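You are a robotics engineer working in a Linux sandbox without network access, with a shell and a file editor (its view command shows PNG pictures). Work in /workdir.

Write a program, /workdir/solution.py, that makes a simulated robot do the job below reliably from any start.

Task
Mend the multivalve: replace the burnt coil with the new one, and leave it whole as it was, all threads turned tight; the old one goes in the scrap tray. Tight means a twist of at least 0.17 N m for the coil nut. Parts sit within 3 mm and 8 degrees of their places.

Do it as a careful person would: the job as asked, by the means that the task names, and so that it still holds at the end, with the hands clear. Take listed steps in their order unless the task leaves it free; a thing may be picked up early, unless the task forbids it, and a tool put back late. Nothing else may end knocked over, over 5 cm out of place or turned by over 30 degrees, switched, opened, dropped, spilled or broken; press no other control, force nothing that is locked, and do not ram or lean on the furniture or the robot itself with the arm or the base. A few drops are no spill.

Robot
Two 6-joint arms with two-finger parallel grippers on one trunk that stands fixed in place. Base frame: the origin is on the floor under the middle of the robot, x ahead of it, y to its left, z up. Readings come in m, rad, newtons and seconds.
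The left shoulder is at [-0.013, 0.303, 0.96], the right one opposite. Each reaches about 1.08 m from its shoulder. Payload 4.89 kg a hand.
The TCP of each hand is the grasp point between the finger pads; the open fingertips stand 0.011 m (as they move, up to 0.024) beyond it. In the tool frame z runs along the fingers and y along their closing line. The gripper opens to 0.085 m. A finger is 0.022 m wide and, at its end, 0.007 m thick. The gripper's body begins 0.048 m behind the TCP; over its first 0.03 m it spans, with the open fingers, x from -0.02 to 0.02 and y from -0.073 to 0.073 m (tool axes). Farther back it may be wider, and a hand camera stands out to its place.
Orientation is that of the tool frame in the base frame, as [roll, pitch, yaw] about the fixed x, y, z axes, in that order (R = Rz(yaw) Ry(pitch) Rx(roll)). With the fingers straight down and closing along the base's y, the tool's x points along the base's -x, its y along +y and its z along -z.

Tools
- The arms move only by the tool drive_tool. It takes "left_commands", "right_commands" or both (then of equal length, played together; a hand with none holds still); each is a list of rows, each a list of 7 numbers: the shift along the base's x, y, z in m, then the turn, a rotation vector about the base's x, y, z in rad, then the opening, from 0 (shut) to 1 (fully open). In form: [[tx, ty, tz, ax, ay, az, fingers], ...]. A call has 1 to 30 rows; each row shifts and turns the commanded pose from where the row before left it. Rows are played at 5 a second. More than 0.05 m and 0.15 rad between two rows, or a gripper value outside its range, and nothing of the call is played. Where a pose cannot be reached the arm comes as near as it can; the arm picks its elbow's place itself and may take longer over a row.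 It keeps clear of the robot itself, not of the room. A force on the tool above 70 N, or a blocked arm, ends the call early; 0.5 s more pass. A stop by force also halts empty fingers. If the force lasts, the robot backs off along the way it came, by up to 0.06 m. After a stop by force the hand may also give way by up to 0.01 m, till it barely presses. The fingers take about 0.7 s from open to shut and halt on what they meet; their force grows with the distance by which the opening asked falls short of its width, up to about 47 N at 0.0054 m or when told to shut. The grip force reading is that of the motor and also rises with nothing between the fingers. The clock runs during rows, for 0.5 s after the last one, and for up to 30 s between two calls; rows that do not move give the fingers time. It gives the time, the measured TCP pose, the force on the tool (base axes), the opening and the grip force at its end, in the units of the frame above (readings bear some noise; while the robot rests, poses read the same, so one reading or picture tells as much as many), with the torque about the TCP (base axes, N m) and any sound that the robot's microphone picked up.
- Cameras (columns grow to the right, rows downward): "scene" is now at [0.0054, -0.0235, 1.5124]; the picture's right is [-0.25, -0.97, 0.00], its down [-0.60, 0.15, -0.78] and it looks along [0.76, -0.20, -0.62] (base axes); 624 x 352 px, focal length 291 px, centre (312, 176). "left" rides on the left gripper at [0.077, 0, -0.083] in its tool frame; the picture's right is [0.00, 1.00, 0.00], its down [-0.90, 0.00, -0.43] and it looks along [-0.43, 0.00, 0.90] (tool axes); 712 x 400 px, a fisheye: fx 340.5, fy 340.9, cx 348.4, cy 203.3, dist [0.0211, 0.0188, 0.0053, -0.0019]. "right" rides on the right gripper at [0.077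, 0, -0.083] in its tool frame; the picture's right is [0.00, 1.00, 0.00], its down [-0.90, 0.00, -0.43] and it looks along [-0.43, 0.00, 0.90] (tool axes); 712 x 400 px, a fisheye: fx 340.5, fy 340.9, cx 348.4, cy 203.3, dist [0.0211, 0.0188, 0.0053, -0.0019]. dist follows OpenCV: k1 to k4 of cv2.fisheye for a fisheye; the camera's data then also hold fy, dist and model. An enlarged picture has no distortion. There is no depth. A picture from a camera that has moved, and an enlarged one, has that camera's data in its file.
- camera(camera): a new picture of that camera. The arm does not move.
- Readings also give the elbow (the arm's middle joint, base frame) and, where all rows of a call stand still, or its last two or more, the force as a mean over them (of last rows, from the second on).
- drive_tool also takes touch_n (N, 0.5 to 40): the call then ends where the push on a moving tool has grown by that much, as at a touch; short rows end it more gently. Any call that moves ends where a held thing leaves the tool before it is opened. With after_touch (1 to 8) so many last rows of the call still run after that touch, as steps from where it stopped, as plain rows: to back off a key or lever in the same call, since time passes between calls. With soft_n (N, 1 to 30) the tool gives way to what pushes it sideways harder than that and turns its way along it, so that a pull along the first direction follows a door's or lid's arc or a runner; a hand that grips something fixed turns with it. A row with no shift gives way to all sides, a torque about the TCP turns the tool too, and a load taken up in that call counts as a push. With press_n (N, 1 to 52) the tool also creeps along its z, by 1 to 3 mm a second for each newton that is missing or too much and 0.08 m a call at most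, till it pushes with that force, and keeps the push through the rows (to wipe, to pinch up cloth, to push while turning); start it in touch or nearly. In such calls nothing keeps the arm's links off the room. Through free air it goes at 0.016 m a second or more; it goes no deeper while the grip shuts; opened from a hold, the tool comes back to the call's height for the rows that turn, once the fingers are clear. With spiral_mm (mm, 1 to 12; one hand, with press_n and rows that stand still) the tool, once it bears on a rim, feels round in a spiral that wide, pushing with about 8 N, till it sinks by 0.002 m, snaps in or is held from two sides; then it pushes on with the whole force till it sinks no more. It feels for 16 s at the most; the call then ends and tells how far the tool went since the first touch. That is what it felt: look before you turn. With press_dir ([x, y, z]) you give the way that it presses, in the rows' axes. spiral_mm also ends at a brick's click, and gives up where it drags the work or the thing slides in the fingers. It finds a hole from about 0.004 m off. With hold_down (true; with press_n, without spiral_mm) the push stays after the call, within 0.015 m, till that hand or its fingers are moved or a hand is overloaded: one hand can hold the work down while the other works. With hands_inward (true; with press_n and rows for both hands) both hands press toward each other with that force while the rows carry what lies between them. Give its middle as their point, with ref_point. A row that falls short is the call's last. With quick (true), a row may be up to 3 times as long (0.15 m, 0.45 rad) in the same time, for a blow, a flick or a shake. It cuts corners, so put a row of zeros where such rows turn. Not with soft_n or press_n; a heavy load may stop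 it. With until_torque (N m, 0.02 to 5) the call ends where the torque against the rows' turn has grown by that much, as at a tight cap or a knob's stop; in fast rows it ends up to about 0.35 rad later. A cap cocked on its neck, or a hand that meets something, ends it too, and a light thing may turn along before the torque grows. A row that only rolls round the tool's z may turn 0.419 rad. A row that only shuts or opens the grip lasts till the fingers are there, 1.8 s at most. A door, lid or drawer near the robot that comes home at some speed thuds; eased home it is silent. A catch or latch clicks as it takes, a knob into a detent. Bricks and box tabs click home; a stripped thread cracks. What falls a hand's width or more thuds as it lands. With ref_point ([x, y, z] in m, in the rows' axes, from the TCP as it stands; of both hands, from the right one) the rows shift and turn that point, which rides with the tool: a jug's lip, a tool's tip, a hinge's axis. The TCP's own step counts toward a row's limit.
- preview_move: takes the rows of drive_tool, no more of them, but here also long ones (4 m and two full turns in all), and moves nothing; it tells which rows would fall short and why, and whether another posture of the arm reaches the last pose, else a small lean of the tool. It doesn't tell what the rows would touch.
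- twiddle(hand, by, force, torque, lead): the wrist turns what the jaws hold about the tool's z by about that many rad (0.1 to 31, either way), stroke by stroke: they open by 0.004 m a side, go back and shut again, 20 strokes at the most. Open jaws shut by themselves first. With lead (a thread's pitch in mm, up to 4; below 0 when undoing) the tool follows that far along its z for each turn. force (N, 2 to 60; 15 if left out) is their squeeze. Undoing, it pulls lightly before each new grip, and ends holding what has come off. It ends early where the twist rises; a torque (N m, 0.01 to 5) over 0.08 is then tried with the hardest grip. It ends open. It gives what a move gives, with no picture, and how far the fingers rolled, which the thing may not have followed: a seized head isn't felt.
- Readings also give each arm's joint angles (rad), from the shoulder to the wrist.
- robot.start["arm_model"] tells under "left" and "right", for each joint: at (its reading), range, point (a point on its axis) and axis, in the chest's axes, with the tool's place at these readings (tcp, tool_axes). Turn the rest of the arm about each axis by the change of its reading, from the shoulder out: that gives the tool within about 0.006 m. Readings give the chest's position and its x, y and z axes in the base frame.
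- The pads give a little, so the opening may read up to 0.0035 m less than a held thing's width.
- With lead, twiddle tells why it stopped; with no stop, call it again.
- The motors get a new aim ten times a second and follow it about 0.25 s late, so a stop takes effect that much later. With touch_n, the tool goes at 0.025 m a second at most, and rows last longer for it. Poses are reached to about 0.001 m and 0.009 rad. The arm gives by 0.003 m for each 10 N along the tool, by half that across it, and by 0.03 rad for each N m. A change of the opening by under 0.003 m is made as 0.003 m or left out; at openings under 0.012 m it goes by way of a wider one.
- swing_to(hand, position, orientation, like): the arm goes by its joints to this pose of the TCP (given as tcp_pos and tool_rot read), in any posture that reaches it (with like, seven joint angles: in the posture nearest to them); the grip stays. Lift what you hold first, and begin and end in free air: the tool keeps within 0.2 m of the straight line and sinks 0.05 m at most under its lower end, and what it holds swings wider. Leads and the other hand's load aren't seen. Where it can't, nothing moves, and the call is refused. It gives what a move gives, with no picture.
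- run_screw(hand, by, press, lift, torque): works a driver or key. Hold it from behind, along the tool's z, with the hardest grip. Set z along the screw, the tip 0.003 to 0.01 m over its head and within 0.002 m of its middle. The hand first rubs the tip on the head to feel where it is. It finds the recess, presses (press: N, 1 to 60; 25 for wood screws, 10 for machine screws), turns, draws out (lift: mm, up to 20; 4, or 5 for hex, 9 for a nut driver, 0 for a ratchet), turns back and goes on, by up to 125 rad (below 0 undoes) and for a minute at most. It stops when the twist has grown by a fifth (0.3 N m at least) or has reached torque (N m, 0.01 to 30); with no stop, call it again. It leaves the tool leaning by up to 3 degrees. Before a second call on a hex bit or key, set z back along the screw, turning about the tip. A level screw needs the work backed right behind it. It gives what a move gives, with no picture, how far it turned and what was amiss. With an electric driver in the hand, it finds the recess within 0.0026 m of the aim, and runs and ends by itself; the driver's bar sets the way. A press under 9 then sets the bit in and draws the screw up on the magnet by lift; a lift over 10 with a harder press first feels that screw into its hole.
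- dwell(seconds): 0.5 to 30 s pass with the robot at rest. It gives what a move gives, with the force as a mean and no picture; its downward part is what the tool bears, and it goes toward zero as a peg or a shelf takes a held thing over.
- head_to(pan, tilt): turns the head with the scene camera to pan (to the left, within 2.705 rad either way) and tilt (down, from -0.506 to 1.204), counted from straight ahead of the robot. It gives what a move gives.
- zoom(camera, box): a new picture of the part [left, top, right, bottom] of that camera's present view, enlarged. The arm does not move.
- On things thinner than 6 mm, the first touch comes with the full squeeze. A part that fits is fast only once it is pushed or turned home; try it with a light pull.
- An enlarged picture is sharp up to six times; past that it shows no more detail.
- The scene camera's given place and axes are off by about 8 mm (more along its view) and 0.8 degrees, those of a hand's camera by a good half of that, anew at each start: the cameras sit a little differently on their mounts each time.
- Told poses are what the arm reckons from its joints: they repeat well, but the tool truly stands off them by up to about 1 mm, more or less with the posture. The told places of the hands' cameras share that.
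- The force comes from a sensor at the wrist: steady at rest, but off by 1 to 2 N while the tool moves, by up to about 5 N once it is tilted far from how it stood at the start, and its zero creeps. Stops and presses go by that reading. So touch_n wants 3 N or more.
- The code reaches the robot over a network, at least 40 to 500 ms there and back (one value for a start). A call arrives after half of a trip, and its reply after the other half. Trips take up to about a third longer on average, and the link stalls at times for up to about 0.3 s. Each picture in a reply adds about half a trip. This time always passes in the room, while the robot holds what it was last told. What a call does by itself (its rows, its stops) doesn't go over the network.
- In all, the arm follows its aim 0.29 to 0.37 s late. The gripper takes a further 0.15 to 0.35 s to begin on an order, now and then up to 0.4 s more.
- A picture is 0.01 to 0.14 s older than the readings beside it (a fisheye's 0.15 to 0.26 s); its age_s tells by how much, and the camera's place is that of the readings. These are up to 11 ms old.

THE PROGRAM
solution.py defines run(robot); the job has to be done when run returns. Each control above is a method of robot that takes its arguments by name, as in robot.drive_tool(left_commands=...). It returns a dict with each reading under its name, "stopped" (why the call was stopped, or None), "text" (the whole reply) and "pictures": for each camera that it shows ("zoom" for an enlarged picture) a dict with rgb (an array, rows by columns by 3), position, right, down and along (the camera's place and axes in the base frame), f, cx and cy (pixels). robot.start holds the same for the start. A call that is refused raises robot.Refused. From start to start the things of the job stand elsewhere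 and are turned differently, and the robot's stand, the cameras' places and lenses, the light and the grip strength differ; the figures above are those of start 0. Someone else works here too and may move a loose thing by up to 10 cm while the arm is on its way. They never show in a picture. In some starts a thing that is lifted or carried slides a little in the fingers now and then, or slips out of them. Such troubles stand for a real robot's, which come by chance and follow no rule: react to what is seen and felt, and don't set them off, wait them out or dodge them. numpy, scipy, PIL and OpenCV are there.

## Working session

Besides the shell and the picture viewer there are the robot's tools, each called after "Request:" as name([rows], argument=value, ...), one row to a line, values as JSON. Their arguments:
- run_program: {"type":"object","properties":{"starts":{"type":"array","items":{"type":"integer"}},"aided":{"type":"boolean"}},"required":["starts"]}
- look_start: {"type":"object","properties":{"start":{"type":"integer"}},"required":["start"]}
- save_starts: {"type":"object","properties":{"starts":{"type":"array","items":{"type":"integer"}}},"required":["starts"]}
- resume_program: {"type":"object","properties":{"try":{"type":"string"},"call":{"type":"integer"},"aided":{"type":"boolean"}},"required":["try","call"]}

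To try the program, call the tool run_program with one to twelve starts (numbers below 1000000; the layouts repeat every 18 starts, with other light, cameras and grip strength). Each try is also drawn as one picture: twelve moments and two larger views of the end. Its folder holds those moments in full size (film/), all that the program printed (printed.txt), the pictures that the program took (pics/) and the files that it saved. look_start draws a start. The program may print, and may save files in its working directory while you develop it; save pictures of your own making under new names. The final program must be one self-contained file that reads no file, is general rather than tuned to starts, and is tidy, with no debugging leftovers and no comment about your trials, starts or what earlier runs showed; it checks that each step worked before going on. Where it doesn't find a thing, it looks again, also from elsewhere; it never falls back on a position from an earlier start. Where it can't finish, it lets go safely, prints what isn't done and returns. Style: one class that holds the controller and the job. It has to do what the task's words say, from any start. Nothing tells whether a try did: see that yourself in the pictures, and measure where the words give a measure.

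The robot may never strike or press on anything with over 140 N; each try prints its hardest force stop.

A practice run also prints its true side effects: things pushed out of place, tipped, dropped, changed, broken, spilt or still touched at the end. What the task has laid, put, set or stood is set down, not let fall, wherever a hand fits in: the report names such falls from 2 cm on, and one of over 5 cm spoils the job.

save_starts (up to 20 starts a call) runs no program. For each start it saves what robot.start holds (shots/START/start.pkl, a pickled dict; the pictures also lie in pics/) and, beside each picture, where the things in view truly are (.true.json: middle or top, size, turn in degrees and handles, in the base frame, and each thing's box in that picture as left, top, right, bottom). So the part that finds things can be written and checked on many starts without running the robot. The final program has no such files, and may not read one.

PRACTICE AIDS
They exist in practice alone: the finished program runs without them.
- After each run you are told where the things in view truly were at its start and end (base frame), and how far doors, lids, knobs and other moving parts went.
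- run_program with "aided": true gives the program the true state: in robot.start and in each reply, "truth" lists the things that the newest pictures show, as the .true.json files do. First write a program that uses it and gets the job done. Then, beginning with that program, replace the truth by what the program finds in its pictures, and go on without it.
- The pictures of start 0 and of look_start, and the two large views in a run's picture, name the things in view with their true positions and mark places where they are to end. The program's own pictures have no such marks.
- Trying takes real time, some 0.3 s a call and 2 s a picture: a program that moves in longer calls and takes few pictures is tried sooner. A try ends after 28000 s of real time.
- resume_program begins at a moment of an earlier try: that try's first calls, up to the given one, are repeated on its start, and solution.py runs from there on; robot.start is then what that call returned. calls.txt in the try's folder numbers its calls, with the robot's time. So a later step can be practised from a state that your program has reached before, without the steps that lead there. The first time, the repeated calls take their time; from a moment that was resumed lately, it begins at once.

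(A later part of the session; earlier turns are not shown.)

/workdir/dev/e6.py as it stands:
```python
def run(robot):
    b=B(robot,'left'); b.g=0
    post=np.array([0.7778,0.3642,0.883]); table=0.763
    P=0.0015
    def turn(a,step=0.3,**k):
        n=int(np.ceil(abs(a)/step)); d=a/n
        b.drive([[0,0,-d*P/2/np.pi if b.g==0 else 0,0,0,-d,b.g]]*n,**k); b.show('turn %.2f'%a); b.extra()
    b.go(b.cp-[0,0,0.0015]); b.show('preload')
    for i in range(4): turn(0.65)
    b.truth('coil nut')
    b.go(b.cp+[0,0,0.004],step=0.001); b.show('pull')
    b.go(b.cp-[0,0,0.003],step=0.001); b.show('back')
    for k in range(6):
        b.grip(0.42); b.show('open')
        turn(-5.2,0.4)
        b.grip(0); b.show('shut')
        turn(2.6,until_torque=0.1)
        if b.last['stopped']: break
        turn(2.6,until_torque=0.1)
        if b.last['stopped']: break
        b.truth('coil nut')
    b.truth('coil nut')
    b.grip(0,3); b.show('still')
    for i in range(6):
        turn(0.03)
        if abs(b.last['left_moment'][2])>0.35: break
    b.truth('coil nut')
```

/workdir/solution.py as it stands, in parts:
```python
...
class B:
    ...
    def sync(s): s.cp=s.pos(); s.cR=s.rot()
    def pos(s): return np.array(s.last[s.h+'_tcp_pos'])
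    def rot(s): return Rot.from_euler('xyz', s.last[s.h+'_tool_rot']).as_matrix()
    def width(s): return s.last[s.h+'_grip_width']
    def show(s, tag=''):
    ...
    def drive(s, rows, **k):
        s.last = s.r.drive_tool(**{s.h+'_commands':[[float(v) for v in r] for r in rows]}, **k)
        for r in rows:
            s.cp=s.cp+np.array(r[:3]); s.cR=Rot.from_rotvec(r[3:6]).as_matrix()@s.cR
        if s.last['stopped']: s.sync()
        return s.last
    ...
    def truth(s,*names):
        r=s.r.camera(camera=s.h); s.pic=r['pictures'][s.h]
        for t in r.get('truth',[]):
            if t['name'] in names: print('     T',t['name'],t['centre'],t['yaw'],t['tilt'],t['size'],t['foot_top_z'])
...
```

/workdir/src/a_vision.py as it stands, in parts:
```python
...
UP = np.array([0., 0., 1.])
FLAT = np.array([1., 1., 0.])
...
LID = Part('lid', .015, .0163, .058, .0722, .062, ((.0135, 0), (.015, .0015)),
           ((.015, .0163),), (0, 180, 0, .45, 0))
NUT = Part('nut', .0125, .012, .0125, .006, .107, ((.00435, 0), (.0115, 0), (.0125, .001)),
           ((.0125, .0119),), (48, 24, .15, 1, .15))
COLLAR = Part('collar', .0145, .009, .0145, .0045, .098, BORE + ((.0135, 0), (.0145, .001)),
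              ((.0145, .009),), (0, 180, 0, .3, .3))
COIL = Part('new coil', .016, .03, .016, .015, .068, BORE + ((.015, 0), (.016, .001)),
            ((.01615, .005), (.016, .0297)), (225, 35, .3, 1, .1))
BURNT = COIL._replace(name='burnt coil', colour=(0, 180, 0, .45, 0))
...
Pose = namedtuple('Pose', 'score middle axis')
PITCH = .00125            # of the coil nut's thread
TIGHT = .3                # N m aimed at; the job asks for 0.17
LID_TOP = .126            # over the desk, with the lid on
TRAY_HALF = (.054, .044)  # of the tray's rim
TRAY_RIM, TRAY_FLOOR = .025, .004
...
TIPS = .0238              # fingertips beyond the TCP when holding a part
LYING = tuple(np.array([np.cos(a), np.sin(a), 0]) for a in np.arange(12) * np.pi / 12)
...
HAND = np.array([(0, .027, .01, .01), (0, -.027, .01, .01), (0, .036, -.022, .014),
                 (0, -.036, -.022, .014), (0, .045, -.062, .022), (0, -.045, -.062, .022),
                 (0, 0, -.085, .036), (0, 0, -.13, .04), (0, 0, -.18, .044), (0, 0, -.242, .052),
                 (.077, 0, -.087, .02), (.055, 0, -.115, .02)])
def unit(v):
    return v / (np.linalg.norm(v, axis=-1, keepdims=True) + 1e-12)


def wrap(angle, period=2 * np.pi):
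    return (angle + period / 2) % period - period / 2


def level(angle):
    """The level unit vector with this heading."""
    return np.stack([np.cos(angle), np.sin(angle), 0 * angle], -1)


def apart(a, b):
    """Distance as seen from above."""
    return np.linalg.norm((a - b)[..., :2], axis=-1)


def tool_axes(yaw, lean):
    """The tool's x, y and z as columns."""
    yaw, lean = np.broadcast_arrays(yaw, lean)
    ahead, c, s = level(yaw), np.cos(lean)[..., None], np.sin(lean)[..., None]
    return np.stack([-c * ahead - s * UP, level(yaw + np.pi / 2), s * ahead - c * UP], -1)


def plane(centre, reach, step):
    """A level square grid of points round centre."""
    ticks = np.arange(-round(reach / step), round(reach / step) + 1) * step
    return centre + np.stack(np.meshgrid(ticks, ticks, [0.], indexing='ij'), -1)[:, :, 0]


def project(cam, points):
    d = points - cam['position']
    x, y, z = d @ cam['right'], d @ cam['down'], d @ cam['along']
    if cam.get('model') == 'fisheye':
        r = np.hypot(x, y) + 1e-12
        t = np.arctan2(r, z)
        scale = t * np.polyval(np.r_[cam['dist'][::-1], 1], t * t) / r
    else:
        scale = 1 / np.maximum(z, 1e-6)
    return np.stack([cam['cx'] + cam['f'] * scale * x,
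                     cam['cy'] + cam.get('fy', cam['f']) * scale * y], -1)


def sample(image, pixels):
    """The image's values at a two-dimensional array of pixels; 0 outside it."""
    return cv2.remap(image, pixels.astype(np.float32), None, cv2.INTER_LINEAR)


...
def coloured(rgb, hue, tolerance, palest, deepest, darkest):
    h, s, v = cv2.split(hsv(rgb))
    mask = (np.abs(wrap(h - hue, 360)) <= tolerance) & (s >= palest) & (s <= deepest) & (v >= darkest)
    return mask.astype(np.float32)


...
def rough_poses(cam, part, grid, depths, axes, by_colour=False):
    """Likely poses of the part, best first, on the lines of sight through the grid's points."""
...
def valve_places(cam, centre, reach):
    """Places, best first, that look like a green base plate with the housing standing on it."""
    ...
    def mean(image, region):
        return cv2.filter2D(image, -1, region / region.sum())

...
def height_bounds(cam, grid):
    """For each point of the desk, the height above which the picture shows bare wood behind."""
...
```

```bash
cd /workdir; cat > src/b_job.py <<'E'


class Retry(Exception):
    """A step went wrong in a way that a fresh look and another attempt may put right."""


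class Mender:
    """The controller and the job."""

    HOVER = .04   # the hand looks at a part from this far above its grasp
    SWING = 2.5   # the wrist winds this far either way when it turns the nut

    def __init__(self, robot):
        self.robot = robot
        self.readings = robot.start
        self.hand = 'left'
        self.opening = 1.
        self.mount = np.zeros(6)            # shift and turn of the hand camera off its told place
        self.valve = np.array([.6, 0, .76])  # the valve's axis at desk height; a guess till found
        self.post = None                    # the same for the post that carries the coil
        self.grid = self.heights = None     # map of the desk: how tall things may be at each point
        self.tray = None
        self.places = {}                    # where each part was last seen
        self.yaws = {}                      # the yaw with which each part was last let go
        self.held = self.load = None        # the part in the hand and its pose in the tool frame

    # ---- The job ----

    def run(self):
        steps = [('find the valve, the tray and the new coil', self.survey),
                 ('take the lid off', lambda: self.park(LID)),
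                 ('find the post', self.find_post),
                 ('take the nut off', lambda: self.park(NUT)),
                 ('take the collar off', lambda: self.park(COLLAR)),
                 ('put the burnt coil in the scrap tray', self.scrap),
                 ('fit the new coil', lambda: self.fit(COIL)),
                 ('fit the collar', lambda: self.fit(COLLAR)),
                 ('start the nut on its thread', lambda: self.fit(NUT)),
                 ('tighten the nut', self.tighten),
                 ('press the lid on', lambda: self.fit(LID))]
        try:
            while steps:
                self.attempt(*steps[0])
                steps.pop(0)
            print('The multivalve is mended.')
        except (RuntimeError, self.robot.Refused) as error:
            print(f'Stopped: {error}. Not done:', '; '.join(name for name, _ in steps))
        self.withdraw()

    @staticmethod
    def attempt(name, step):
        for _ in range(7):
            try:
                return step()
            except Retry as trouble:
                print(f'Trying again to {name}: {trouble}')
        raise RuntimeError(f'could not {name}')

    def survey(self):
        """Finds the valve, calibrates the hand camera on its knob and maps the desk round it."""
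        self.grid = None
        self.mount = np.zeros(6)
        knob = self.find_valve().middle
        heading = self.heading(knob)
        pictures, sightings = [], []
        for ahead, left, up, turn in ((-.16, .08, .17, 0), (-.13, -.1, .17, 0),
                                      (0, 0, .05, -1.7), (0, 0, .05, 1.7), (0, 0, .05, 0)):
            position = knob + ahead * level(heading) + left * level(heading + np.pi / 2) + up * UP
            self.go(self.within_reach(position, heading + turn), heading + turn)
            pictures.append(self.picture())
            seen = self.sight(LID, Pose(0, knob, UP), depth=.02, tilt=0)
            if seen:
                sightings.append((seen.middle, self.eye()['position'], self.axes))
        if len(sightings) < 4:
            raise Retry('the knob went out of sight')
        knob = self.calibrate(sightings)
        self.open_to(.0425)
        self.go(knob + .035 * UP, heading)
        if not self.move(knob - .005 * UP, pace=.0015, touch_n=4):
            raise Retry('the fingers did not meet the lid')
        lid_top = self.tcp[2] - .022
        self.move(self.tcp + self.HOVER * UP)
        knob = self.calibrate(sightings, lid_top + LID.height / 2)
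        self.valve = self.post = knob * FLAT + (lid_top - LID_TOP) * UP
        self.places = {LID: Pose(1, knob, UP)}
        pictures = [self.corrected(cam) for cam in pictures]
        self.grid = plane(self.valve, .6, .005)
        self.heights = np.min([height_bounds(cam, self.grid) for cam in pictures], 0)
        trays = [fit_tray(cam, self.valve + TRAY_RIM * UP, .36) for cam in pictures[:2]]
        self.tray = max(trays, key=lambda pose: pose.score)
        if self.tray.score < .35:
            self.find_tray(.36)
        area = plane(self.valve + COIL.hang * UP, .45, .002)
        coils = [pose for cam in pictures for pose in rough_poses(cam, COIL, area, [0], [UP], True)]
        self.places[COIL] = max(coils + [Pose(.3, self.valve, UP)], key=lambda pose: pose.score)
        if self.places[COIL].score < .38:
            self.search(COIL)

    def find_valve(self):
        """Tries the scene camera's candidates with the nearer hand; returns the knob's pose."""
        for pan in (None, 0, .7, -.7):
            cam = self.robot.start['pictures']['scene']
            if pan is not None:
                self.stow('left')
                self.stow('right')
                self.robot.head_to(pan=pan, tilt=.7)
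                cam = self.robot.camera(camera='scene')['pictures']['scene']
            for place in valve_places(cam, self.valve, .9)[:4]:
                hand, idle = sorted(('left', 'right'), key=lambda side: apart(place, self.shoulder(side)))
                if not .35 < apart(place, self.shoulder(hand)) < 1:
                    continue
                self.stow(idle)
                self.hand = hand
                heading = self.heading(place)
                self.open_to(.085)
                self.go(self.within_reach(place - .12 * level(heading) + .32 * UP, heading), heading)
                for closer in valve_places(self.picture(), place, .2)[:1]:
                    guess = Pose(0, closer + (LID.seat + LID.hang) * UP, UP)
                    knob = self.sight(LID, guess, span=.04, depth=.04, tilt=0)
                    if knob:
                        return knob
        raise RuntimeError('the valve is nowhere to be seen')

    def calibrate(self, sightings, height=None):
        """Finds the camera's mount that makes all sightings of the knob agree; returns its place."""
        def misses(x):
            turn = Rotation.from_rotvec(x[3:6]).as_matrix()
            return np.array([eye + axes @ (x[:3] + turn @ axes.T @ (seen - eye)) - x[6:]
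                             for seen, eye, axes in sightings])

        def residuals(x):
            along = np.sum(misses(x) * unit(rays), 1, keepdims=True)
            return np.r_[(misses(x) - along * unit(rays)).ravel() / .0002,
                         along[:, 0] / (.0002 + .03 * np.sum(rays**2, 1)), x[:3] / .005, x[3:6] / .01,
                         0 if height is None else (x[8] - height) / .0001]

        rays = np.array([seen - eye for seen, eye, _ in sightings])
        x = least_squares(residuals, np.r_[np.zeros(6), sightings[-1][0]], x_scale=.001).x
        if np.max(np.linalg.norm(misses(x), axis=1) / np.linalg.norm(rays, axis=1)) > .02:
            raise Retry('the views of the knob disagree')
        self.mount = x[:6]
        return x[6:]

    def find_post(self):
        self.places[NUT] = self.home(NUT)
        self.approach(NUT)
        self.post = self.places[NUT].middle * FLAT + self.valve * UP
        self.places.update({part: self.home(part) for part in (COLLAR, BURNT)})

    def park(self, part):
        """Stands the part upright on a free piece of desk from which it is easy to take again."""
        self.pick(part)
        room = self.clearances()[1][::3, ::3] - part.foot
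        spots = self.grid[::3, ::3]
        usable = (room > .008) & (apart(spots, self.valve) < .42)
        if not usable.any():
            raise RuntimeError(f'no room on the desk for the {part.name}')
        room, spots = room[usable], spots[usable]
        cost = 6 * apart(spots, self.valve) + 2 * apart(spots, self.tcp) - 40 * np.minimum(room, .045)
        cost += 1000 * (self.arm(spots + .13 * UP, tool_axes(self.heading(spots), 0))[1] < 0)
        if part != COIL:
            cost += 6 * np.maximum(0, 1 - apart(spots, self.places[COIL].middle) / (.12 + 2 * part.foot))
        self.set_down(spots, cost)

    def scrap(self):
        self.pick(BURNT)
        self.find_tray(.16)
        self.set_down((self.tray.middle - (TRAY_RIM - TRAY_FLOOR) * UP)[None], np.zeros(1))
        self.find_tray(.16)
        offset = self.places[BURNT].middle - self.tray.middle
        along = np.abs([offset @ self.tray.axis, offset @ np.cross(UP, self.tray.axis)])
        if np.any(along > np.array(TRAY_HALF) - .008):
            raise Retry('it does not stand inside the tray')

    def fit(self, part):
        """Puts the part back on the valve and checks that it sits there."""
        self.pick(part)
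        if abs(self.upright_lean()) > .15:
            self.park(part)
            self.pick(part)
        home = self.home(part).middle
        yaw = self.heading(self.post) + (self.SWING if part == NUT else 0)
        above = home + (.128 - part.seat) * UP
        self.carry(above, yaw)
        if abs(self.upright_lean()) > .15:
            raise Retry('it has tilted in the fingers')
        drop = self.carried().middle[2] - home[2] - (.007 if part == NUT else 0)
        short = self.lower(drop, 5, slow=drop)
        if short > .004:
            before = self.tcp[2]
            self.drive(np.zeros((3, 6)), press_n=8, spiral_mm=3)
            short = self.lower(short - before + self.tcp[2], 8, slow=drop)
        if abs(short) > .004:
            self.move(self.tcp + (drop - short) * UP, pace=.005)
            raise Retry('it did not go home')
        if part == NUT:
            self.move(self.tcp - .0015 * UP)
            self.turn(-2 * self.SWING, .13, PITCH, ref_point=list((self.post - self.tcp) * FLAT))
        if part == LID:
            self.press_home()
        seen = self.release()
        if apart(seen.middle, home) > .002 or seen.axis[2] < np.cos(.1):
            raise Retry('it sits askew')
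        if seen.middle[2] - home[2] > {NUT: .008, LID: .001}.get(part, .002):
            raise Retry('it sits too high')

    def press_home(self):
        for force in (15, 27, 39, 50):
            self.drive(np.zeros((8, 6)), press_n=force)
            if any(sound in self.readings['text'] for sound in ('snap', 'click')):
                break
        self.drive(np.zeros((5, 6)), press_n=2)

    def unscrew(self):
        """Undoes the nut stroke by stroke until a light pull lifts it; ends holding it."""
        for _ in range(14):
            self.regrip_nut(-self.SWING)
            self.turn(2 * self.SWING, .3, PITCH)
            nut = self.carried()
            if not self.move(self.tcp + .005 * UP, pace=.001, touch_n=4):
                return
            self.let_go(nut)
        raise RuntimeError('the nut does not come off')

    def tighten(self):
        """Runs the nut down with a light grip, then turns it to the torque with a firm one."""
        for _ in range(14):
            self.regrip_nut(self.SWING, firm=False)
            gap = self.carried().middle[2] - self.places[COLLAR].middle[2] - NUT.hang - COLLAR.hang
            stopped = gap < .0002 or self.turn(.5 - 2 * self.SWING, .2, PITCH, until_torque=.13)
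            tight = stopped and self.torque_up()
            self.let_go(self.carried())
            if tight:
                break
        else:
            raise RuntimeError('the nut does not get tight')
        self.go(self.tcp + self.HOVER * UP, self.attitude[0])
        self.approach(NUT)
        if self.places[NUT].middle[2] - self.home(NUT).middle[2] > .002:
            self.fit(NUT)
            raise Retry('the nut had jammed above its seat')

    def torque_up(self):
        """Turns the held nut on in small steps; tells whether its twist has become enough."""
        peak = 0
        for _ in range(20):
            self.drive([[0, 0, 0, 0, 0, -.04], np.zeros(6)])
            twist = self.reading('moment')[2]
            if twist > TIGHT or twist < peak - .05 and peak > .24:
                return True
            peak = max(peak, twist)
        return False

    def regrip_nut(self, wound, firm=True):
        """Winds the open hand round the nut on its post and grips it."""
        yaw = self.heading(self.post) + wound
        self.turn(yaw - self.attitude[0], .4)
        nut = self.sight(NUT, self.places[NUT], span=.004, tilt=0) or self.places[NUT]
        self.places[NUT] = Pose(1, self.post * FLAT + nut.middle * UP, UP)
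        self.grasp(NUT, yaw, 0, 0 if firm else 2 * NUT.radius - .004)

    def withdraw(self):
        """Sets down what may still be held and takes the hand away."""
        try:
            if self.held:
                self.move(self.tcp + .03 * UP, pace=.002, touch_n=5) or self.park(self.held)
        except (Retry, RuntimeError, self.robot.Refused):
            if self.held:
                self.lower(self.tcp[2] - self.valve[2], 4)
        self.held = None
        self.open_to(min(self.reading('grip_width') + .012, .085))
        yaw, lean = self.attitude
        clear = self.tcp * FLAT + max(self.tcp[2], self.valve[2] + .32) * UP
        self.move(self.tcp + .03 * UP, pace=.005, touch_n=10)
        self.move(self.within_reach(clear, yaw, lean), touch_n=20)

    # ---- Taking and putting ----

    def home(self, part):
        axis = self.valve if part == LID else self.post
        return Pose(1, axis + (part.seat + part.hang) * UP, UP)

    def on_valve(self, part):
        pose, home = self.places[part], self.home(part)
        return apart(pose.middle, home.middle) < .005 and pose.middle[2] > home.middle[2] - .005

    def pick(self, part):
        """Takes the part from wherever it is, unless it is in the hand already."""
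        if self.held:
            return self.check_load()
        yaw, lean = self.approach(part)
        fitted = self.on_valve(part)
        if fitted and part == NUT:
            self.unscrew()
        else:
            self.grasp(part, yaw, lean)
        self.move(self.tcp + .025 * UP, pace=.0025 if fitted else .005)
        underside = self.carried().middle[2] - part.hang - self.valve[2]
        if fitted and underside < .13:
            self.move(self.tcp + (.13 - underside) * UP, pace=.008)

    def approach(self, part):
        """Brings the open hand over the part and sees it from there; returns yaw and lean."""
        for _ in range(5):
            expected = self.places[part]
            yaw, lean = self.plan_grasp(part)
            self.open_to(2 * part.radius + .016)
            self.travel(self.grasp_point(part, yaw, lean) + self.HOVER * UP, yaw, lean)
            seen = self.sight(part, expected)
            if not seen:
                self.search(part)
                continue
            self.places[part] = seen
            if np.linalg.norm(seen.middle - expected.middle) < .01 and abs(seen.axis @ expected.axis) > .99:
                return yaw, lean
        raise Retry(f'no steady view of the {part.name}')

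    def grasp_point(self, part, yaw, lean):
        """The TCP that puts the fingertips just past the part's middle, clear of what it rests on."""
        _, middle, axis = self.places[part]
        room = abs(axis[2]) * part.height / 2 + (apart(axis, 0) > .15) * apart(axis, 0) * part.radius
        lift = np.maximum(0, .004 * np.cos(lean) + .011 * np.abs(np.sin(lean)) + .0017 - room)
        return middle - (TIPS - .004) * tool_axes(yaw, lean)[..., 2] + lift[..., None] * UP

    def plan_grasp(self, part):
        """The yaw and lean that are in reach, keep clear of things and let the part be stood up."""
        if self.on_valve(part):
            return self.heading(self.post), 0.
        _, middle, axis = self.places[part]
        heading = self.heading(middle)
        liked = self.yaws.get(part, heading)
        if apart(axis, 0) < .15:
            turns, axis = wrap(liked - heading + np.arange(32) * np.pi / 16), UP
        else:
            turns = wrap(np.arctan2(axis[1], axis[0]) - heading + np.array([0, np.pi]))
        yaw, lean = (a.ravel() for a in np.meshgrid(heading + turns, np.arange(-8, 9) * np.pi / 32))
        standing = np.abs(wrap(lean + np.arctan2(level(yaw) @ axis, axis[2]), np.pi))
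        cost = 2 * np.abs(lean) + .3 * np.abs(yaw - liked) + 2 * (standing > .15) + 500 * (standing > .87)
        best = self.best_pose(self.grasp_point(part, yaw, lean), yaw, lean, cost, part)
        return yaw[best], lean[best]

    def grasp(self, part, yaw, lean, opening=0.):
        point = self.grasp_point(part, yaw, lean)
        self.go(point * FLAT + self.tcp * UP, yaw, lean)
        if self.move(point, pace=.004, touch_n=5) and self.tcp[2] > point[2] + .002:
            self.move(self.tcp + .03 * UP)
            raise Retry(f'the hand met something above the {part.name}')
        self.go(point, yaw, lean)
        self.open_to(opening)
        if abs(self.reading('grip_width') - 2 * part.radius) > .0035:
            self.open_to(2 * part.radius + .016)
            self.move(self.tcp + self.HOVER * UP, pace=.01)
            raise Retry(f'the fingers missed the {part.name}')
        _, middle, axis = self.places[part]
        self.held = part
        self.load = Pose(1, (middle - self.tcp) @ self.axes * (1, 0, 1), axis @ self.axes)

    def carried(self):
        """The held part's pose in the base frame."""
        return Pose(1, self.tcp + self.axes @ self.load.middle, self.axes @ self.load.axis)

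    def upright_lean(self):
        """The tool's lean at which the held part stands upright."""
        lean = wrap(np.arctan2(self.load.axis[0], self.load.axis[2]), np.pi)
        return lean if abs(lean) > .02 else 0.

    def check_load(self):
        """Sees how the held part lies in the fingers now."""
        seen = self.sight(self.held, self.carried(), span=.012, depth=.012, tilt=.05)
        if seen:
            self.load = Pose(seen.score, (seen.middle - self.tcp) @ self.axes, seen.axis @ self.axes)

    def carry(self, middle, yaw):
        """Brings the held part upright to this place, allowing for any slide on the way."""
        lean = self.upright_lean()
        self.travel(middle + .008 * UP - tool_axes(yaw, lean) @ self.load.middle, yaw, lean)
        self.check_load()
        lean = self.upright_lean()
        self.go(middle - tool_axes(yaw, lean) @ self.load.middle, yaw, lean)

    def set_down(self, spots, cost):
        """Stands the held part on the best of these spots."""
        part, lean = self.held, self.upright_lean()
        turns = np.tile(np.arange(-6, 7) * .4, len(spots))
        middles, cost = np.repeat(spots, 13, 0) + part.hang * UP, np.repeat(cost, 13) + .3 * np.abs(turns)
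        yaw = self.heading(middles) + turns
        best = self.best_pose(middles - tool_axes(yaw, lean) @ self.load.middle, yaw, lean, cost)
        self.carry(middles[best] + .035 * UP, yaw[best])
        if abs(self.lower(.035, 4)) > .005:
            self.heights[apart(self.grid, middles[best]) < part.foot] += .02
            self.move(self.tcp + .035 * UP)
            raise Retry('the spot was not free')
        self.release()

    def lower(self, drop, force, slow=.006):
        """Goes down to a touch expected after drop; returns how far short of that it came."""
        goal = self.tcp - drop * UP
        if drop <= slow or not self.move(goal + slow * UP, pace=.005, touch_n=force + 1):
            self.move(goal - .007 * UP, pace=.0015, touch_n=force)
        return self.tcp[2] - goal[2]

    def let_go(self, pose):
        part, self.held = self.held, None
        self.places[part] = pose
        self.open_to(2 * part.radius + .012)

    def release(self):
        """Lets the part go, rises and returns where it is then seen to be."""
        part = self.held
        self.yaws[part] = self.attitude[0]
        self.let_go(self.carried())
        self.move(self.tcp + self.HOVER * UP, pace=.008)
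        self.places[part] = self.sight(part, self.places[part], span=.01) or self.search(part)
        return self.places[part]

    # ---- Seeing ----

    def eye(self):
        """The hand camera's data at the present pose, without a picture."""
        start, cam = self.robot.start, dict(self.robot.start['pictures'][self.hand])
        turn = self.axes @ Rotation.from_euler('xyz', start[self.hand + '_tool_rot']).as_matrix().T
        cam['position'] = self.tcp + turn @ (cam['position'] - np.array(start[self.hand + '_tcp_pos']))
        return dict(cam, tool=self.axes, **{key: turn @ cam[key] for key in ('right', 'down', 'along')})

    def corrected(self, cam):
        turn = cam['tool'] @ Rotation.from_rotvec(self.mount[3:]).as_matrix() @ cam['tool'].T
        return dict(cam, position=cam['position'] + cam['tool'] @ self.mount[:3],
                    **{key: turn @ cam[key] for key in ('right', 'down', 'along')})

    def picture(self):
        return dict(self.robot.camera(camera=self.hand)['pictures'][self.hand], tool=self.axes)

    def zoom(self, point, reach):
        """An enlarged picture of what lies within reach of the point."""
        eye = self.corrected(self.eye())
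        size = np.array(eye['rgb'].shape[1::-1])
        half = int(np.clip(eye['f'] * reach / np.linalg.norm(point - eye['position']), 60, size[1] / 2))
        u, v = (int(x) for x in np.clip(project(eye, point), half, size - half))
        reply = self.robot.zoom(camera=self.hand, box=[u - half, v - half, u + half, v + half])
        return self.corrected(dict(reply['pictures']['zoom'], tool=self.axes))

    def sight(self, part, guess, span=.025, depth=.005, tilt=.02, axes=None):
        """The part's pose from a close look round the guess, or None if it is not there."""
        cam = self.zoom(guess.middle, span + 1.5 * part.radius)
        score, middle, axis = fit_part(cam, part, guess.middle, span, depth, axes or [guess.axis], tilt)
        around = middle + .75 * part.radius * level(np.arange(24) * np.pi / 12)
        blue = sample(coloured(cam['rgb'], *COIL.colour), project(cam, around[None])).mean() > .4
        if score > .27 and (part not in (COIL, BURNT) or blue == (part == COIL)):
            return Pose(score, middle, axis if axis[2] > 0 else -axis)
        return None

    def lookouts(self, last):
        """Wide pictures from over the place where a thing last was, then from round the valve."""
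        heading = self.heading(self.valve)
        stands = [(last, .2, 0), (last, .3, 1.6), (last, .3, -1.6), (self.valve, .3, 0)]
        stands += [(self.valve + .2 * level(heading + side), .3, turn)
                   for side, turn in ((1.6, -.8), (3.1, 2.5), (-1.6, .8))]
        for centre, height, turn in stands:
            yaw = self.heading(centre) + turn
            over = centre * FLAT + self.valve * UP + .03 * level(yaw)
            choices = np.array([self.within_reach(over + z * UP, yaw) for z in (height, .32)])
            self.travel(choices[self.best_pose(choices, np.full(2, yaw), 0, np.array([0, .5]))], yaw)
            yield self.corrected(self.picture())

    def find_tray(self, reach):
        for cam in self.lookouts(self.tray.middle):
            tray = fit_tray(cam, self.tray.middle, reach)
            if tray.score > .33:
                self.tray = tray
                return
        raise RuntimeError('the scrap tray is nowhere to be seen')

    def search(self, part):
        """Looks for a part that is not where it was; it may stand or lie, on the desk or on a thing."""
        last = self.places[part].middle
        area = plane(last * FLAT + (self.valve[2] + part.hang) * UP, .45 if part == COIL else .3, .002)
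        for cam in self.lookouts(last):
            tried = []
            for guess in rough_poses(cam, part, area, (0, -.035, -.07), (UP,) + LYING[::2], True):
                ray = unit(guess.middle - cam['position'])
                if len(tried) < 4 and all(np.linalg.norm(ray - other) > .06 for other in tried):
                    tried.append(ray)
                    seen = self.sight(part, guess, .012, .04, .1, (UP,) + LYING)
                    if seen:
                        self.places[part] = seen
                        return seen
        raise RuntimeError(f'the {part.name} is nowhere to be seen')

    # ---- Keeping clear ----

    def clearances(self, ignored=None):
        """Level distances to the nearest thing, for each cm of height, and to the end of bare desk."""
        def inside(mask):
            return cv2.distanceTransform(mask.astype(np.uint8), cv2.DIST_L2, 5) * .005

        def hull(points):
            return cv2.fillConvexPoly(np.zeros(heights.shape, np.uint8), cv2.convexHull(points), 1) > 0

        heights = self.heights.copy()
        _, labels, stats, _ = cv2.connectedComponentsWithStats((inside(heights == 0) > .012).astype(np.uint8))
        bare = np.argwhere(labels == 1 + stats[1:, cv2.CC_STAT_AREA].argmax())[:, ::-1].astype(np.int32)
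        behind = ((np.array([[0, -2.], [0, 2.]]) - self.grid[0, 0, :2]) / .005)[:, ::-1].astype(np.int32)
        heights[hull(np.vstack([bare, behind])) & ~hull(bare)] = 0
        heights[(apart(self.grid, self.valve) < .11) & (heights > 0)] = .012
        if ignored:
            heights[(apart(self.grid, self.places[ignored].middle) < .035) & (heights < .12)] = 0
        things = [(self.valve + .012 * UP, .085), (self.valve + .075 * UP, .066), (self.post + .115 * UP, .008)]
        things += [(self.tray.middle, .068)] if self.tray else []
        things += [(pose.middle + part.height / 2 * UP, part.foot) for part, pose in self.places.items()
                   if part not in (ignored, self.held)]
        for top, radius in things:
            under = apart(self.grid, top) < radius
            heights[under] = np.maximum(heights[under], top[2] - self.valve[2])
        solids = [heights > max(z - .012, 0) for z in np.arange(30) * .01]
        layers = np.array([np.minimum(inside(~solid), 1) - inside(solid) for solid in solids])
        return layers, inside((heights == 0) & (self.heights == 0))

    def shoulder(self, hand):
        start = self.robot.start
        return np.add(start['chest position'], start['arm_model'][hand]['point'][0])

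    def heading(self, point):
        """The heading of the arm's plane when its wrist is over the point."""
        offset = point - self.shoulder(self.hand)
        aside = np.arcsin(.134 / np.maximum(apart(offset, 0), .134))
        return np.arctan2(offset[..., 1], offset[..., 0]) + (aside if self.hand == 'left' else -aside)

    def arm(self, tcp, axes):
        """Points along the wrist and the forearm's end, and the reach to spare, for tool poses."""
        wrist = tcp - .242 * axes[..., 2]
        left = level(self.heading(wrist) + np.pi / 2)
        back = unit(np.cross(left, axes[..., 2]))
        forearm = wrist + .1 * back + (.134 if self.hand == 'left' else -.134) * left
        inward = self.shoulder(self.hand) - forearm
        wound_up = np.sum(back * axes[..., 0], -1) < np.cos(2.8)
        points = [wrist + .1 * back, (wrist + .1 * back + forearm) / 2, forearm, forearm + .1 * unit(inward)]
        return np.stack(points, -2), .808 - np.linalg.norm(inward, axis=-1) - wound_up

    def within_reach(self, position, yaw, lean=0.):
        """The position, drawn toward the shoulder as far as the arm needs."""
        line = position + np.arange(80)[:, None] * .005 * unit((self.shoulder(self.hand) - position) * FLAT)
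        return line[np.argmax(self.arm(line, tool_axes(yaw, lean))[1] > 0)]

    def crowding(self, layers, tcp, yaw, lean):
        """For each tool pose, how badly the arm and its load come within 2 cm of things."""
        axes = tool_axes(yaw, lean)
        centres = [tcp[:, None] + HAND[:, :3] @ axes.transpose(0, 2, 1), self.arm(tcp, axes)[0]]
        radii = [HAND[:, 3], np.full(4, .052)]
        if self.held:
            rim = (self.held.foot - .012) * level(np.arange(12) * np.pi / 6) * np.resize([1, 1, .3], 12)[:, None]
            centres.append((tcp + axes @ self.load.middle)[:, None] + rim + (.009 - self.held.hang) * UP)
            radii.append(np.full(12, .012))
        offsets, radii = np.hstack(centres) - self.grid[0, 0], np.hstack(radii)
        cells = np.clip(np.rint(offsets[..., :2] / .005).astype(int), 0, len(self.grid) - 1)
        layer = np.clip(np.rint((offsets[..., 2] - .8 * radii) / .01).astype(int), 0, len(layers) - 1)
        gaps = layers[layer, cells[..., 0], cells[..., 1]] - radii
        return np.sum(np.clip(1 - gaps / .02, 0, 3)**2, 1)

    def best_pose(self, tcp, yaw, lean, cost, ignored=None):
        """The index of the cheapest tool pose that can be reached, and left again upward."""
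        layers = self.clearances(ignored)[0]
        for rise in (0, self.HOVER):
            cost = cost + self.crowding(layers, tcp + rise * UP, yaw, lean)
            cost += 300 * (self.arm(tcp + rise * UP, tool_axes(yaw, lean))[1] < 0)
        if cost.min() > 490:
            raise RuntimeError('the place is out of reach')
        return cost.argmin()

    # ---- Moving ----

    def reading(self, name):
        return np.array(self.readings[f'{self.hand}_{name}'])

    @property
    def tcp(self):
        return self.reading('tcp_pos')

    @property
    def axes(self):
        return Rotation.from_euler('xyz', self.reading('tool_rot')).as_matrix()

    @property
    def attitude(self):
        """The tool's yaw, counted the way the wrist is wound, and its lean."""
        _, y, z = self.axes.T
        heading = self.heading(self.tcp - .242 * z)
        yaw = heading + wrap(np.arctan2(-y[0], y[1]) - heading)
        return yaw, np.arctan2(z @ level(yaw), -z[2])

    def drive(self, rows, **options):
        """Plays the rows; tells whether a touch or torque that was asked for ended them."""
        stopped = None
        for first in range(0, len(rows), 30):
            commands = [[*map(float, row), self.opening] for row in rows[first:first + 30]]
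            self.readings = self.robot.drive_tool(**{self.hand + '_commands': commands}, **options)
            stopped = self.readings['stopped']
            if stopped:
                break
        if stopped and self.held:
            self.readings = self.robot.dwell(seconds=.5)
        if self.held and self.reading('grip_width') < 2 * self.held.radius - .005:
            part, self.places[self.held], self.held = self.held, self.carried(), None
            self.open_to(2 * part.radius + .016)
            self.search(part)
            raise Retry(f'the {part.name} slipped out of the fingers')
        if stopped and not options.keys() & {'touch_n', 'until_torque', 'press_n'}:
            raise Retry(stopped)
        return bool(stopped)

    def open_to(self, width):
        if abs(width / .085 - self.opening) > .01:
            self.opening = float(width / .085)
            self.drive(np.zeros((2, 6)))

    def move(self, position, yaw=None, lean=0., pace=.03, **options):
        """A straight move at about pace per row; without yaw the orientation stays."""
        shift, start = position - self.tcp, np.array(self.attitude)
        change = np.zeros(2) if yaw is None else (yaw, lean) - start
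        done = np.linspace(0, 1, int(max(np.linalg.norm(shift) / pace, np.linalg.norm(change) / .09)) + 2)
        if not options:
            done = np.r_[done**2 * (3 - 2 * done), 1]
        frames = tool_axes(*(start + done[:, None] * change).T)
        if yaw is not None:
            frames[0] = self.axes
        turns = Rotation.from_matrix(frames[1:] @ frames[:-1].transpose(0, 2, 1)).as_rotvec()
        return self.drive(np.hstack([np.diff(done)[:, None] * shift, turns]), **options)

    def go(self, position, yaw, lean=0.):
        """A straight move through free air that makes sure of its end."""
        for _ in range(2):
            turn = np.linalg.norm(self.axes - tool_axes(yaw, lean))
            if np.linalg.norm(position - self.tcp) > .0004 or turn > .015:
                self.move(position, yaw, lean)
        if np.linalg.norm(position - self.tcp) > .004:
            raise Retry('the arm fell short of a pose')

    def turn(self, angle, pace, pitch=0., **options):
        """Turns the tool about the vertical, following a right-hand thread of this pitch."""
        pace = pace if apart(self.axes[:, 2], 0) < .015 else min(pace, .13)
        count = int(abs(angle) / pace) + 1
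        row = np.array([0, 0, pitch / (2 * np.pi), 0, 0, 1]) * angle / count
        return self.drive([row] * count + [np.zeros(6)], **options)

    def travel(self, position, yaw, lean=0.):
        """Goes up, across and down to the pose, as low as the things on the way allow."""
        layers, start = self.clearances()[0], self.attitude
        lowest = max(self.tcp[2], position[2])
        routes = []
        for height in np.arange(lowest, max(lowest, self.valve[2] + .34) + .01, .015):
            ends = [np.r_[self.within_reach(point * FLAT + height * UP, *attitude), attitude]
                    for point, attitude in ((self.tcp, start), (position, (yaw, lean)))]
            path = np.linspace(*ends, 24)
            crowding = self.crowding(layers, path[:, :3], path[:, 3], path[:, 4])
            routes.append((crowding.mean() * np.linalg.norm((ends[1] - ends[0]) * (1, 1, 1, .1, .2))
                           + .02 * height, ends))
        up, across = min(routes, key=lambda route: route[0])[1]
        if np.linalg.norm(up[:3] - self.tcp) > .005:
            self.move(up[:3])
        if np.linalg.norm(across[:3] - position) > .005:
            self.move(across[:3], yaw, lean)
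        self.go(position, yaw, lean)

    def stow(self, hand):
        """Takes an arm up and back, out of the other's way."""
        self.hand = hand
        self.move(self.shoulder(hand) + (.32, 0, .24), 0)


def run(robot):
    Mender(robot).run()
E
cat > src/c_debug.py <<'E'


# ======== development logging ========
import pickle, time as _time
_NAMES = {'lid': 'housing lid', 'nut': 'coil nut', 'collar': 'sealing collar', 'new coil': 'coil', 'burnt coil': 'burnt coil'}
_LOG = open('log.txt', 'w')
_S = {'n': 0, 'truth': {}, 'cam': None}
def _log(*a):
    print(*a, file=_LOG, flush=True)
def _f(v, k=1000, n=1):
    return '[' + ' '.join(('%.' + str(n) + 'f') % (x * k) for x in np.ravel(v)) + ']'
class _Spy:
    def __init__(s, r): s._r = r
    def __getattr__(s, name):
        a = getattr(s._r, name)
        if name not in ('zoom', 'camera'): return a
        def call(**k):
            r = a(**k)
            _S['truth'] = {t['name']: t for t in r.get('truth') or []}
            return r
        return call
_fit_part = fit_part
def fit_part(cam, part, guess, span, depth, axes, tilt):
    t0 = _time.process_time()
    p = _fit_part(cam, part, guess, span, depth, axes, tilt)
    _S['n'] += 1
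    t = _S['truth'].get(_NAMES.get(part.name)); err = ''
    if t:
        c = np.array(t['centre']) + (.032 * UP if part == LID else 0)
        err = 'ERR ' + _f(p.middle - c) + ' tilt %s yaw %s' % (t['tilt'], t['yaw'])
    _log('    see#%d %s %.2f' % (_S['n'], part.name, p.score), _f(p.middle), 'd', _f(p.middle - guess), 'ax', _f(p.axis, 1, 3), err, '%.1fs' % (_time.process_time() - t0))
    d = {k: v for k, v in cam.items() if k != 'rgb'}
    d.update(jpg=cv2.imencode('.jpg', cam['rgb'][:, :, ::-1], [1, 96])[1], part=part.name, guess=guess, span=span, depth=depth, axes=axes, tilt=tilt, fit=tuple(p), truth=_S['truth'])
    pickle.dump(d, open('see%03d.pkl' % _S['n'], 'wb'))
    return p
_fit_tray = fit_tray
def fit_tray(cam, centre, reach):
    p = _fit_tray(cam, centre, reach); t = _S['truth'].get('scrap')
    _log('    tray %.2f' % p.score, _f(p.middle), 'ERR ' + _f((p.middle - t['top'])[:2]) if t else '')
    return p
def _wrap(name):
    f = getattr(Mender, name)
    def g(self, *a, **k):
        _log('%s %s t=%.0f' % (name.upper(), ' '.join(x.name for x in a if isinstance(x, Part)), self.readings['time']))
        try:
            r = f(self, *a, **k)
        except Exception as e:
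            _log('  !!', name, repr(e)); raise
        if name == 'calibrate': _log('  mount', _f(self.mount), 'knob', _f(r))
        if name == 'plan_grasp': _log('  yaw-heading %.2f lean %.2f' % (r[0] - self.heading(self.places[a[0]].middle), r[1]))
        if name == 'lower': _log('  short %.1f' % (r * 1e3))
        if name == 'survey': pickle.dump({k: (v if k not in ('places', 'tray') else (tuple(v) if k == 'tray' else {p.name: tuple(q) for p, q in v.items()})) for k, v in vars(self).items() if k in ('valve', 'post', 'grid', 'heights', 'hand', 'mount', 'places', 'tray')}, open('map.pkl', 'wb'))
        return r
    setattr(Mender, name, g)
for _n in ('survey', 'calibrate', 'find_post', 'park', 'scrap', 'fit', 'unscrew', 'tighten', 'torque_up', 'plan_grasp', 'grasp', 'lower', 'release', 'search', 'withdraw', 'press_home'):
    _wrap(_n)
_drive = Mender.drive
def _drive2(self, rows, **o):
    try:
        return _drive(self, rows, **o)
    finally:
        heard = [l for l in self.readings['text'].split('\n') if l.startswith('heard')]
        _log('      %.1f n%d' % (self.readings['time'], len(rows)), _f(np.sum(rows, 0)[:3]), 'at', _f(self.tcp), _f(self.attitude, 1, 3), 'F', _f(self.reading('contact_force'), 1), 'Mz %.2f' % self.reading('moment')[2], 'w %.1f g %.0f' % (self.reading('grip_width') * 1e3, self.reading('grasp_force')), {k: v for k, v in o.items() if k != 'ref_point'} or '', *heard)
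Mender.drive = _drive2
class _Spy2(_Spy):
    def drive_tool(s, **k):
        r = s._r.drive_tool(**k)
        if r['stopped']: _log('      STOP', r['stopped'][:110], [l for l in r['text'].split('\n') if l.startswith('heard')] or '')
        return r
def run(robot):
    Mender(_Spy2(robot)).run()
E
cat > dev/build.sh <<'E'
cd /workdir
if [ "$1" = final ]; then cat src/a_vision.py src/b_job.py > solution.py; else cat src/a_vision.py src/b_job.py src/c_debug.py $1 > solution.py; fi
python3 -m py_compile solution.py && wc -l solution.py
E
sh dev/build.sh
```

```text
999 solution.py
```

Request:
run_program(starts=[1], aided=true)

```text
start 1: the program ran to its end; ended at 664 s after 395 calls; force stops 0; side effects: none; picture: runs/012_start1/film.png
truly, at the start (base frame, m): coil middle [0.888, 0.186, 0.778], turned -142.0 degrees; sealing collar middle [0.778, 0.364, 0.866], turned -42.0 degrees; coil nut middle [0.778, 0.364, 0.877], turned -141.0 degrees; housing lid middle [0.79, 0.353, 0.865], turned -42.0 degrees; burnt coil middle [0.778, 0.364, 0.846], turned -42.0 degrees; scrap top [0.708, 0.546, 0.767], turned -39.0 degrees; next turn key middle [0.464, 0.561, 0.79], slid to -0.0 (shut 0.0, open 0.003); back turn key middle [0.43, 0.592, 0.79], slid to -0.0 (shut 0.0, open 0.003); turn call box middle [0.451, 0.573, 0.775], turned -42.0 degrees; duster middle [0.607, 0.41, 0.775], its own corners [[0.596, 0.475, 0.766], [0.587, 0.469, 0.772], [0.568, 0.47, 0.773], [0.593, 0.475, 0.784]], 29% lying open
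truly, at the end (base frame, m): coil middle [0.777, 0.365, 0.846], turned -129.0 degrees; sealing collar middle [0.778, 0.365, 0.866], turned -43.0 degrees; coil nut middle [0.778, 0.364, 0.876], turned 108.0 degrees; housing lid middle [0.79, 0.353, 0.865], turned -40.0 degrees; burnt coil middle [0.708, 0.545, 0.782], turned -94.0 degrees; scrap top [0.708, 0.546, 0.767], turned -39.0 degrees; multivalve middle [0.79, 0.353, 0.82], turned -42.0 degrees; duster middle [0.607, 0.41, 0.775], its own corners [[0.596, 0.475, 0.766], [0.587, 0.469, 0.772], [0.568, 0.47, 0.773], [0.593, 0.475, 0.784]], 29% lying open; scrap tray middle [0.708, 0.546, 0.776], turned -39.0 degrees; quotation sheet middle [1.158, 0.135, 0.996], its own corners [[1.098, 0.306, 0.995], [0.976, 0.135, 0.996], [1.218, -0.037, 0.996], [1.34, 0.134, 0.996]], 100% lying open
truly, parts that move: next turn key slides from 0 (shut) to 3 (open) mm: -0 at the start, -0 to -0 on the way, -0 at the end; back turn key slides from 0 (shut) to 3 (open) mm: -0 at the start, -0 to -0 on the way, -0 at the end; till cash key slides from 0 (shut) to 3 (open) mm: -0 at the start, -0 to -0 on the way, -0 at the end; till total key slides from 0 (shut) to 3 (open) mm: -0 at the start, -0 to -0 on the way, -0 at the end; till void key slides from 0 (shut) to 3 (open) mm: -0 at the start, -0 to -0 on the way, -0 at the end; till no sale key slides from 0 (shut) to 3 (open) mm: -0 at the start, -0 to -0 on the way, -0 at the end
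The multivalve is mended.
```

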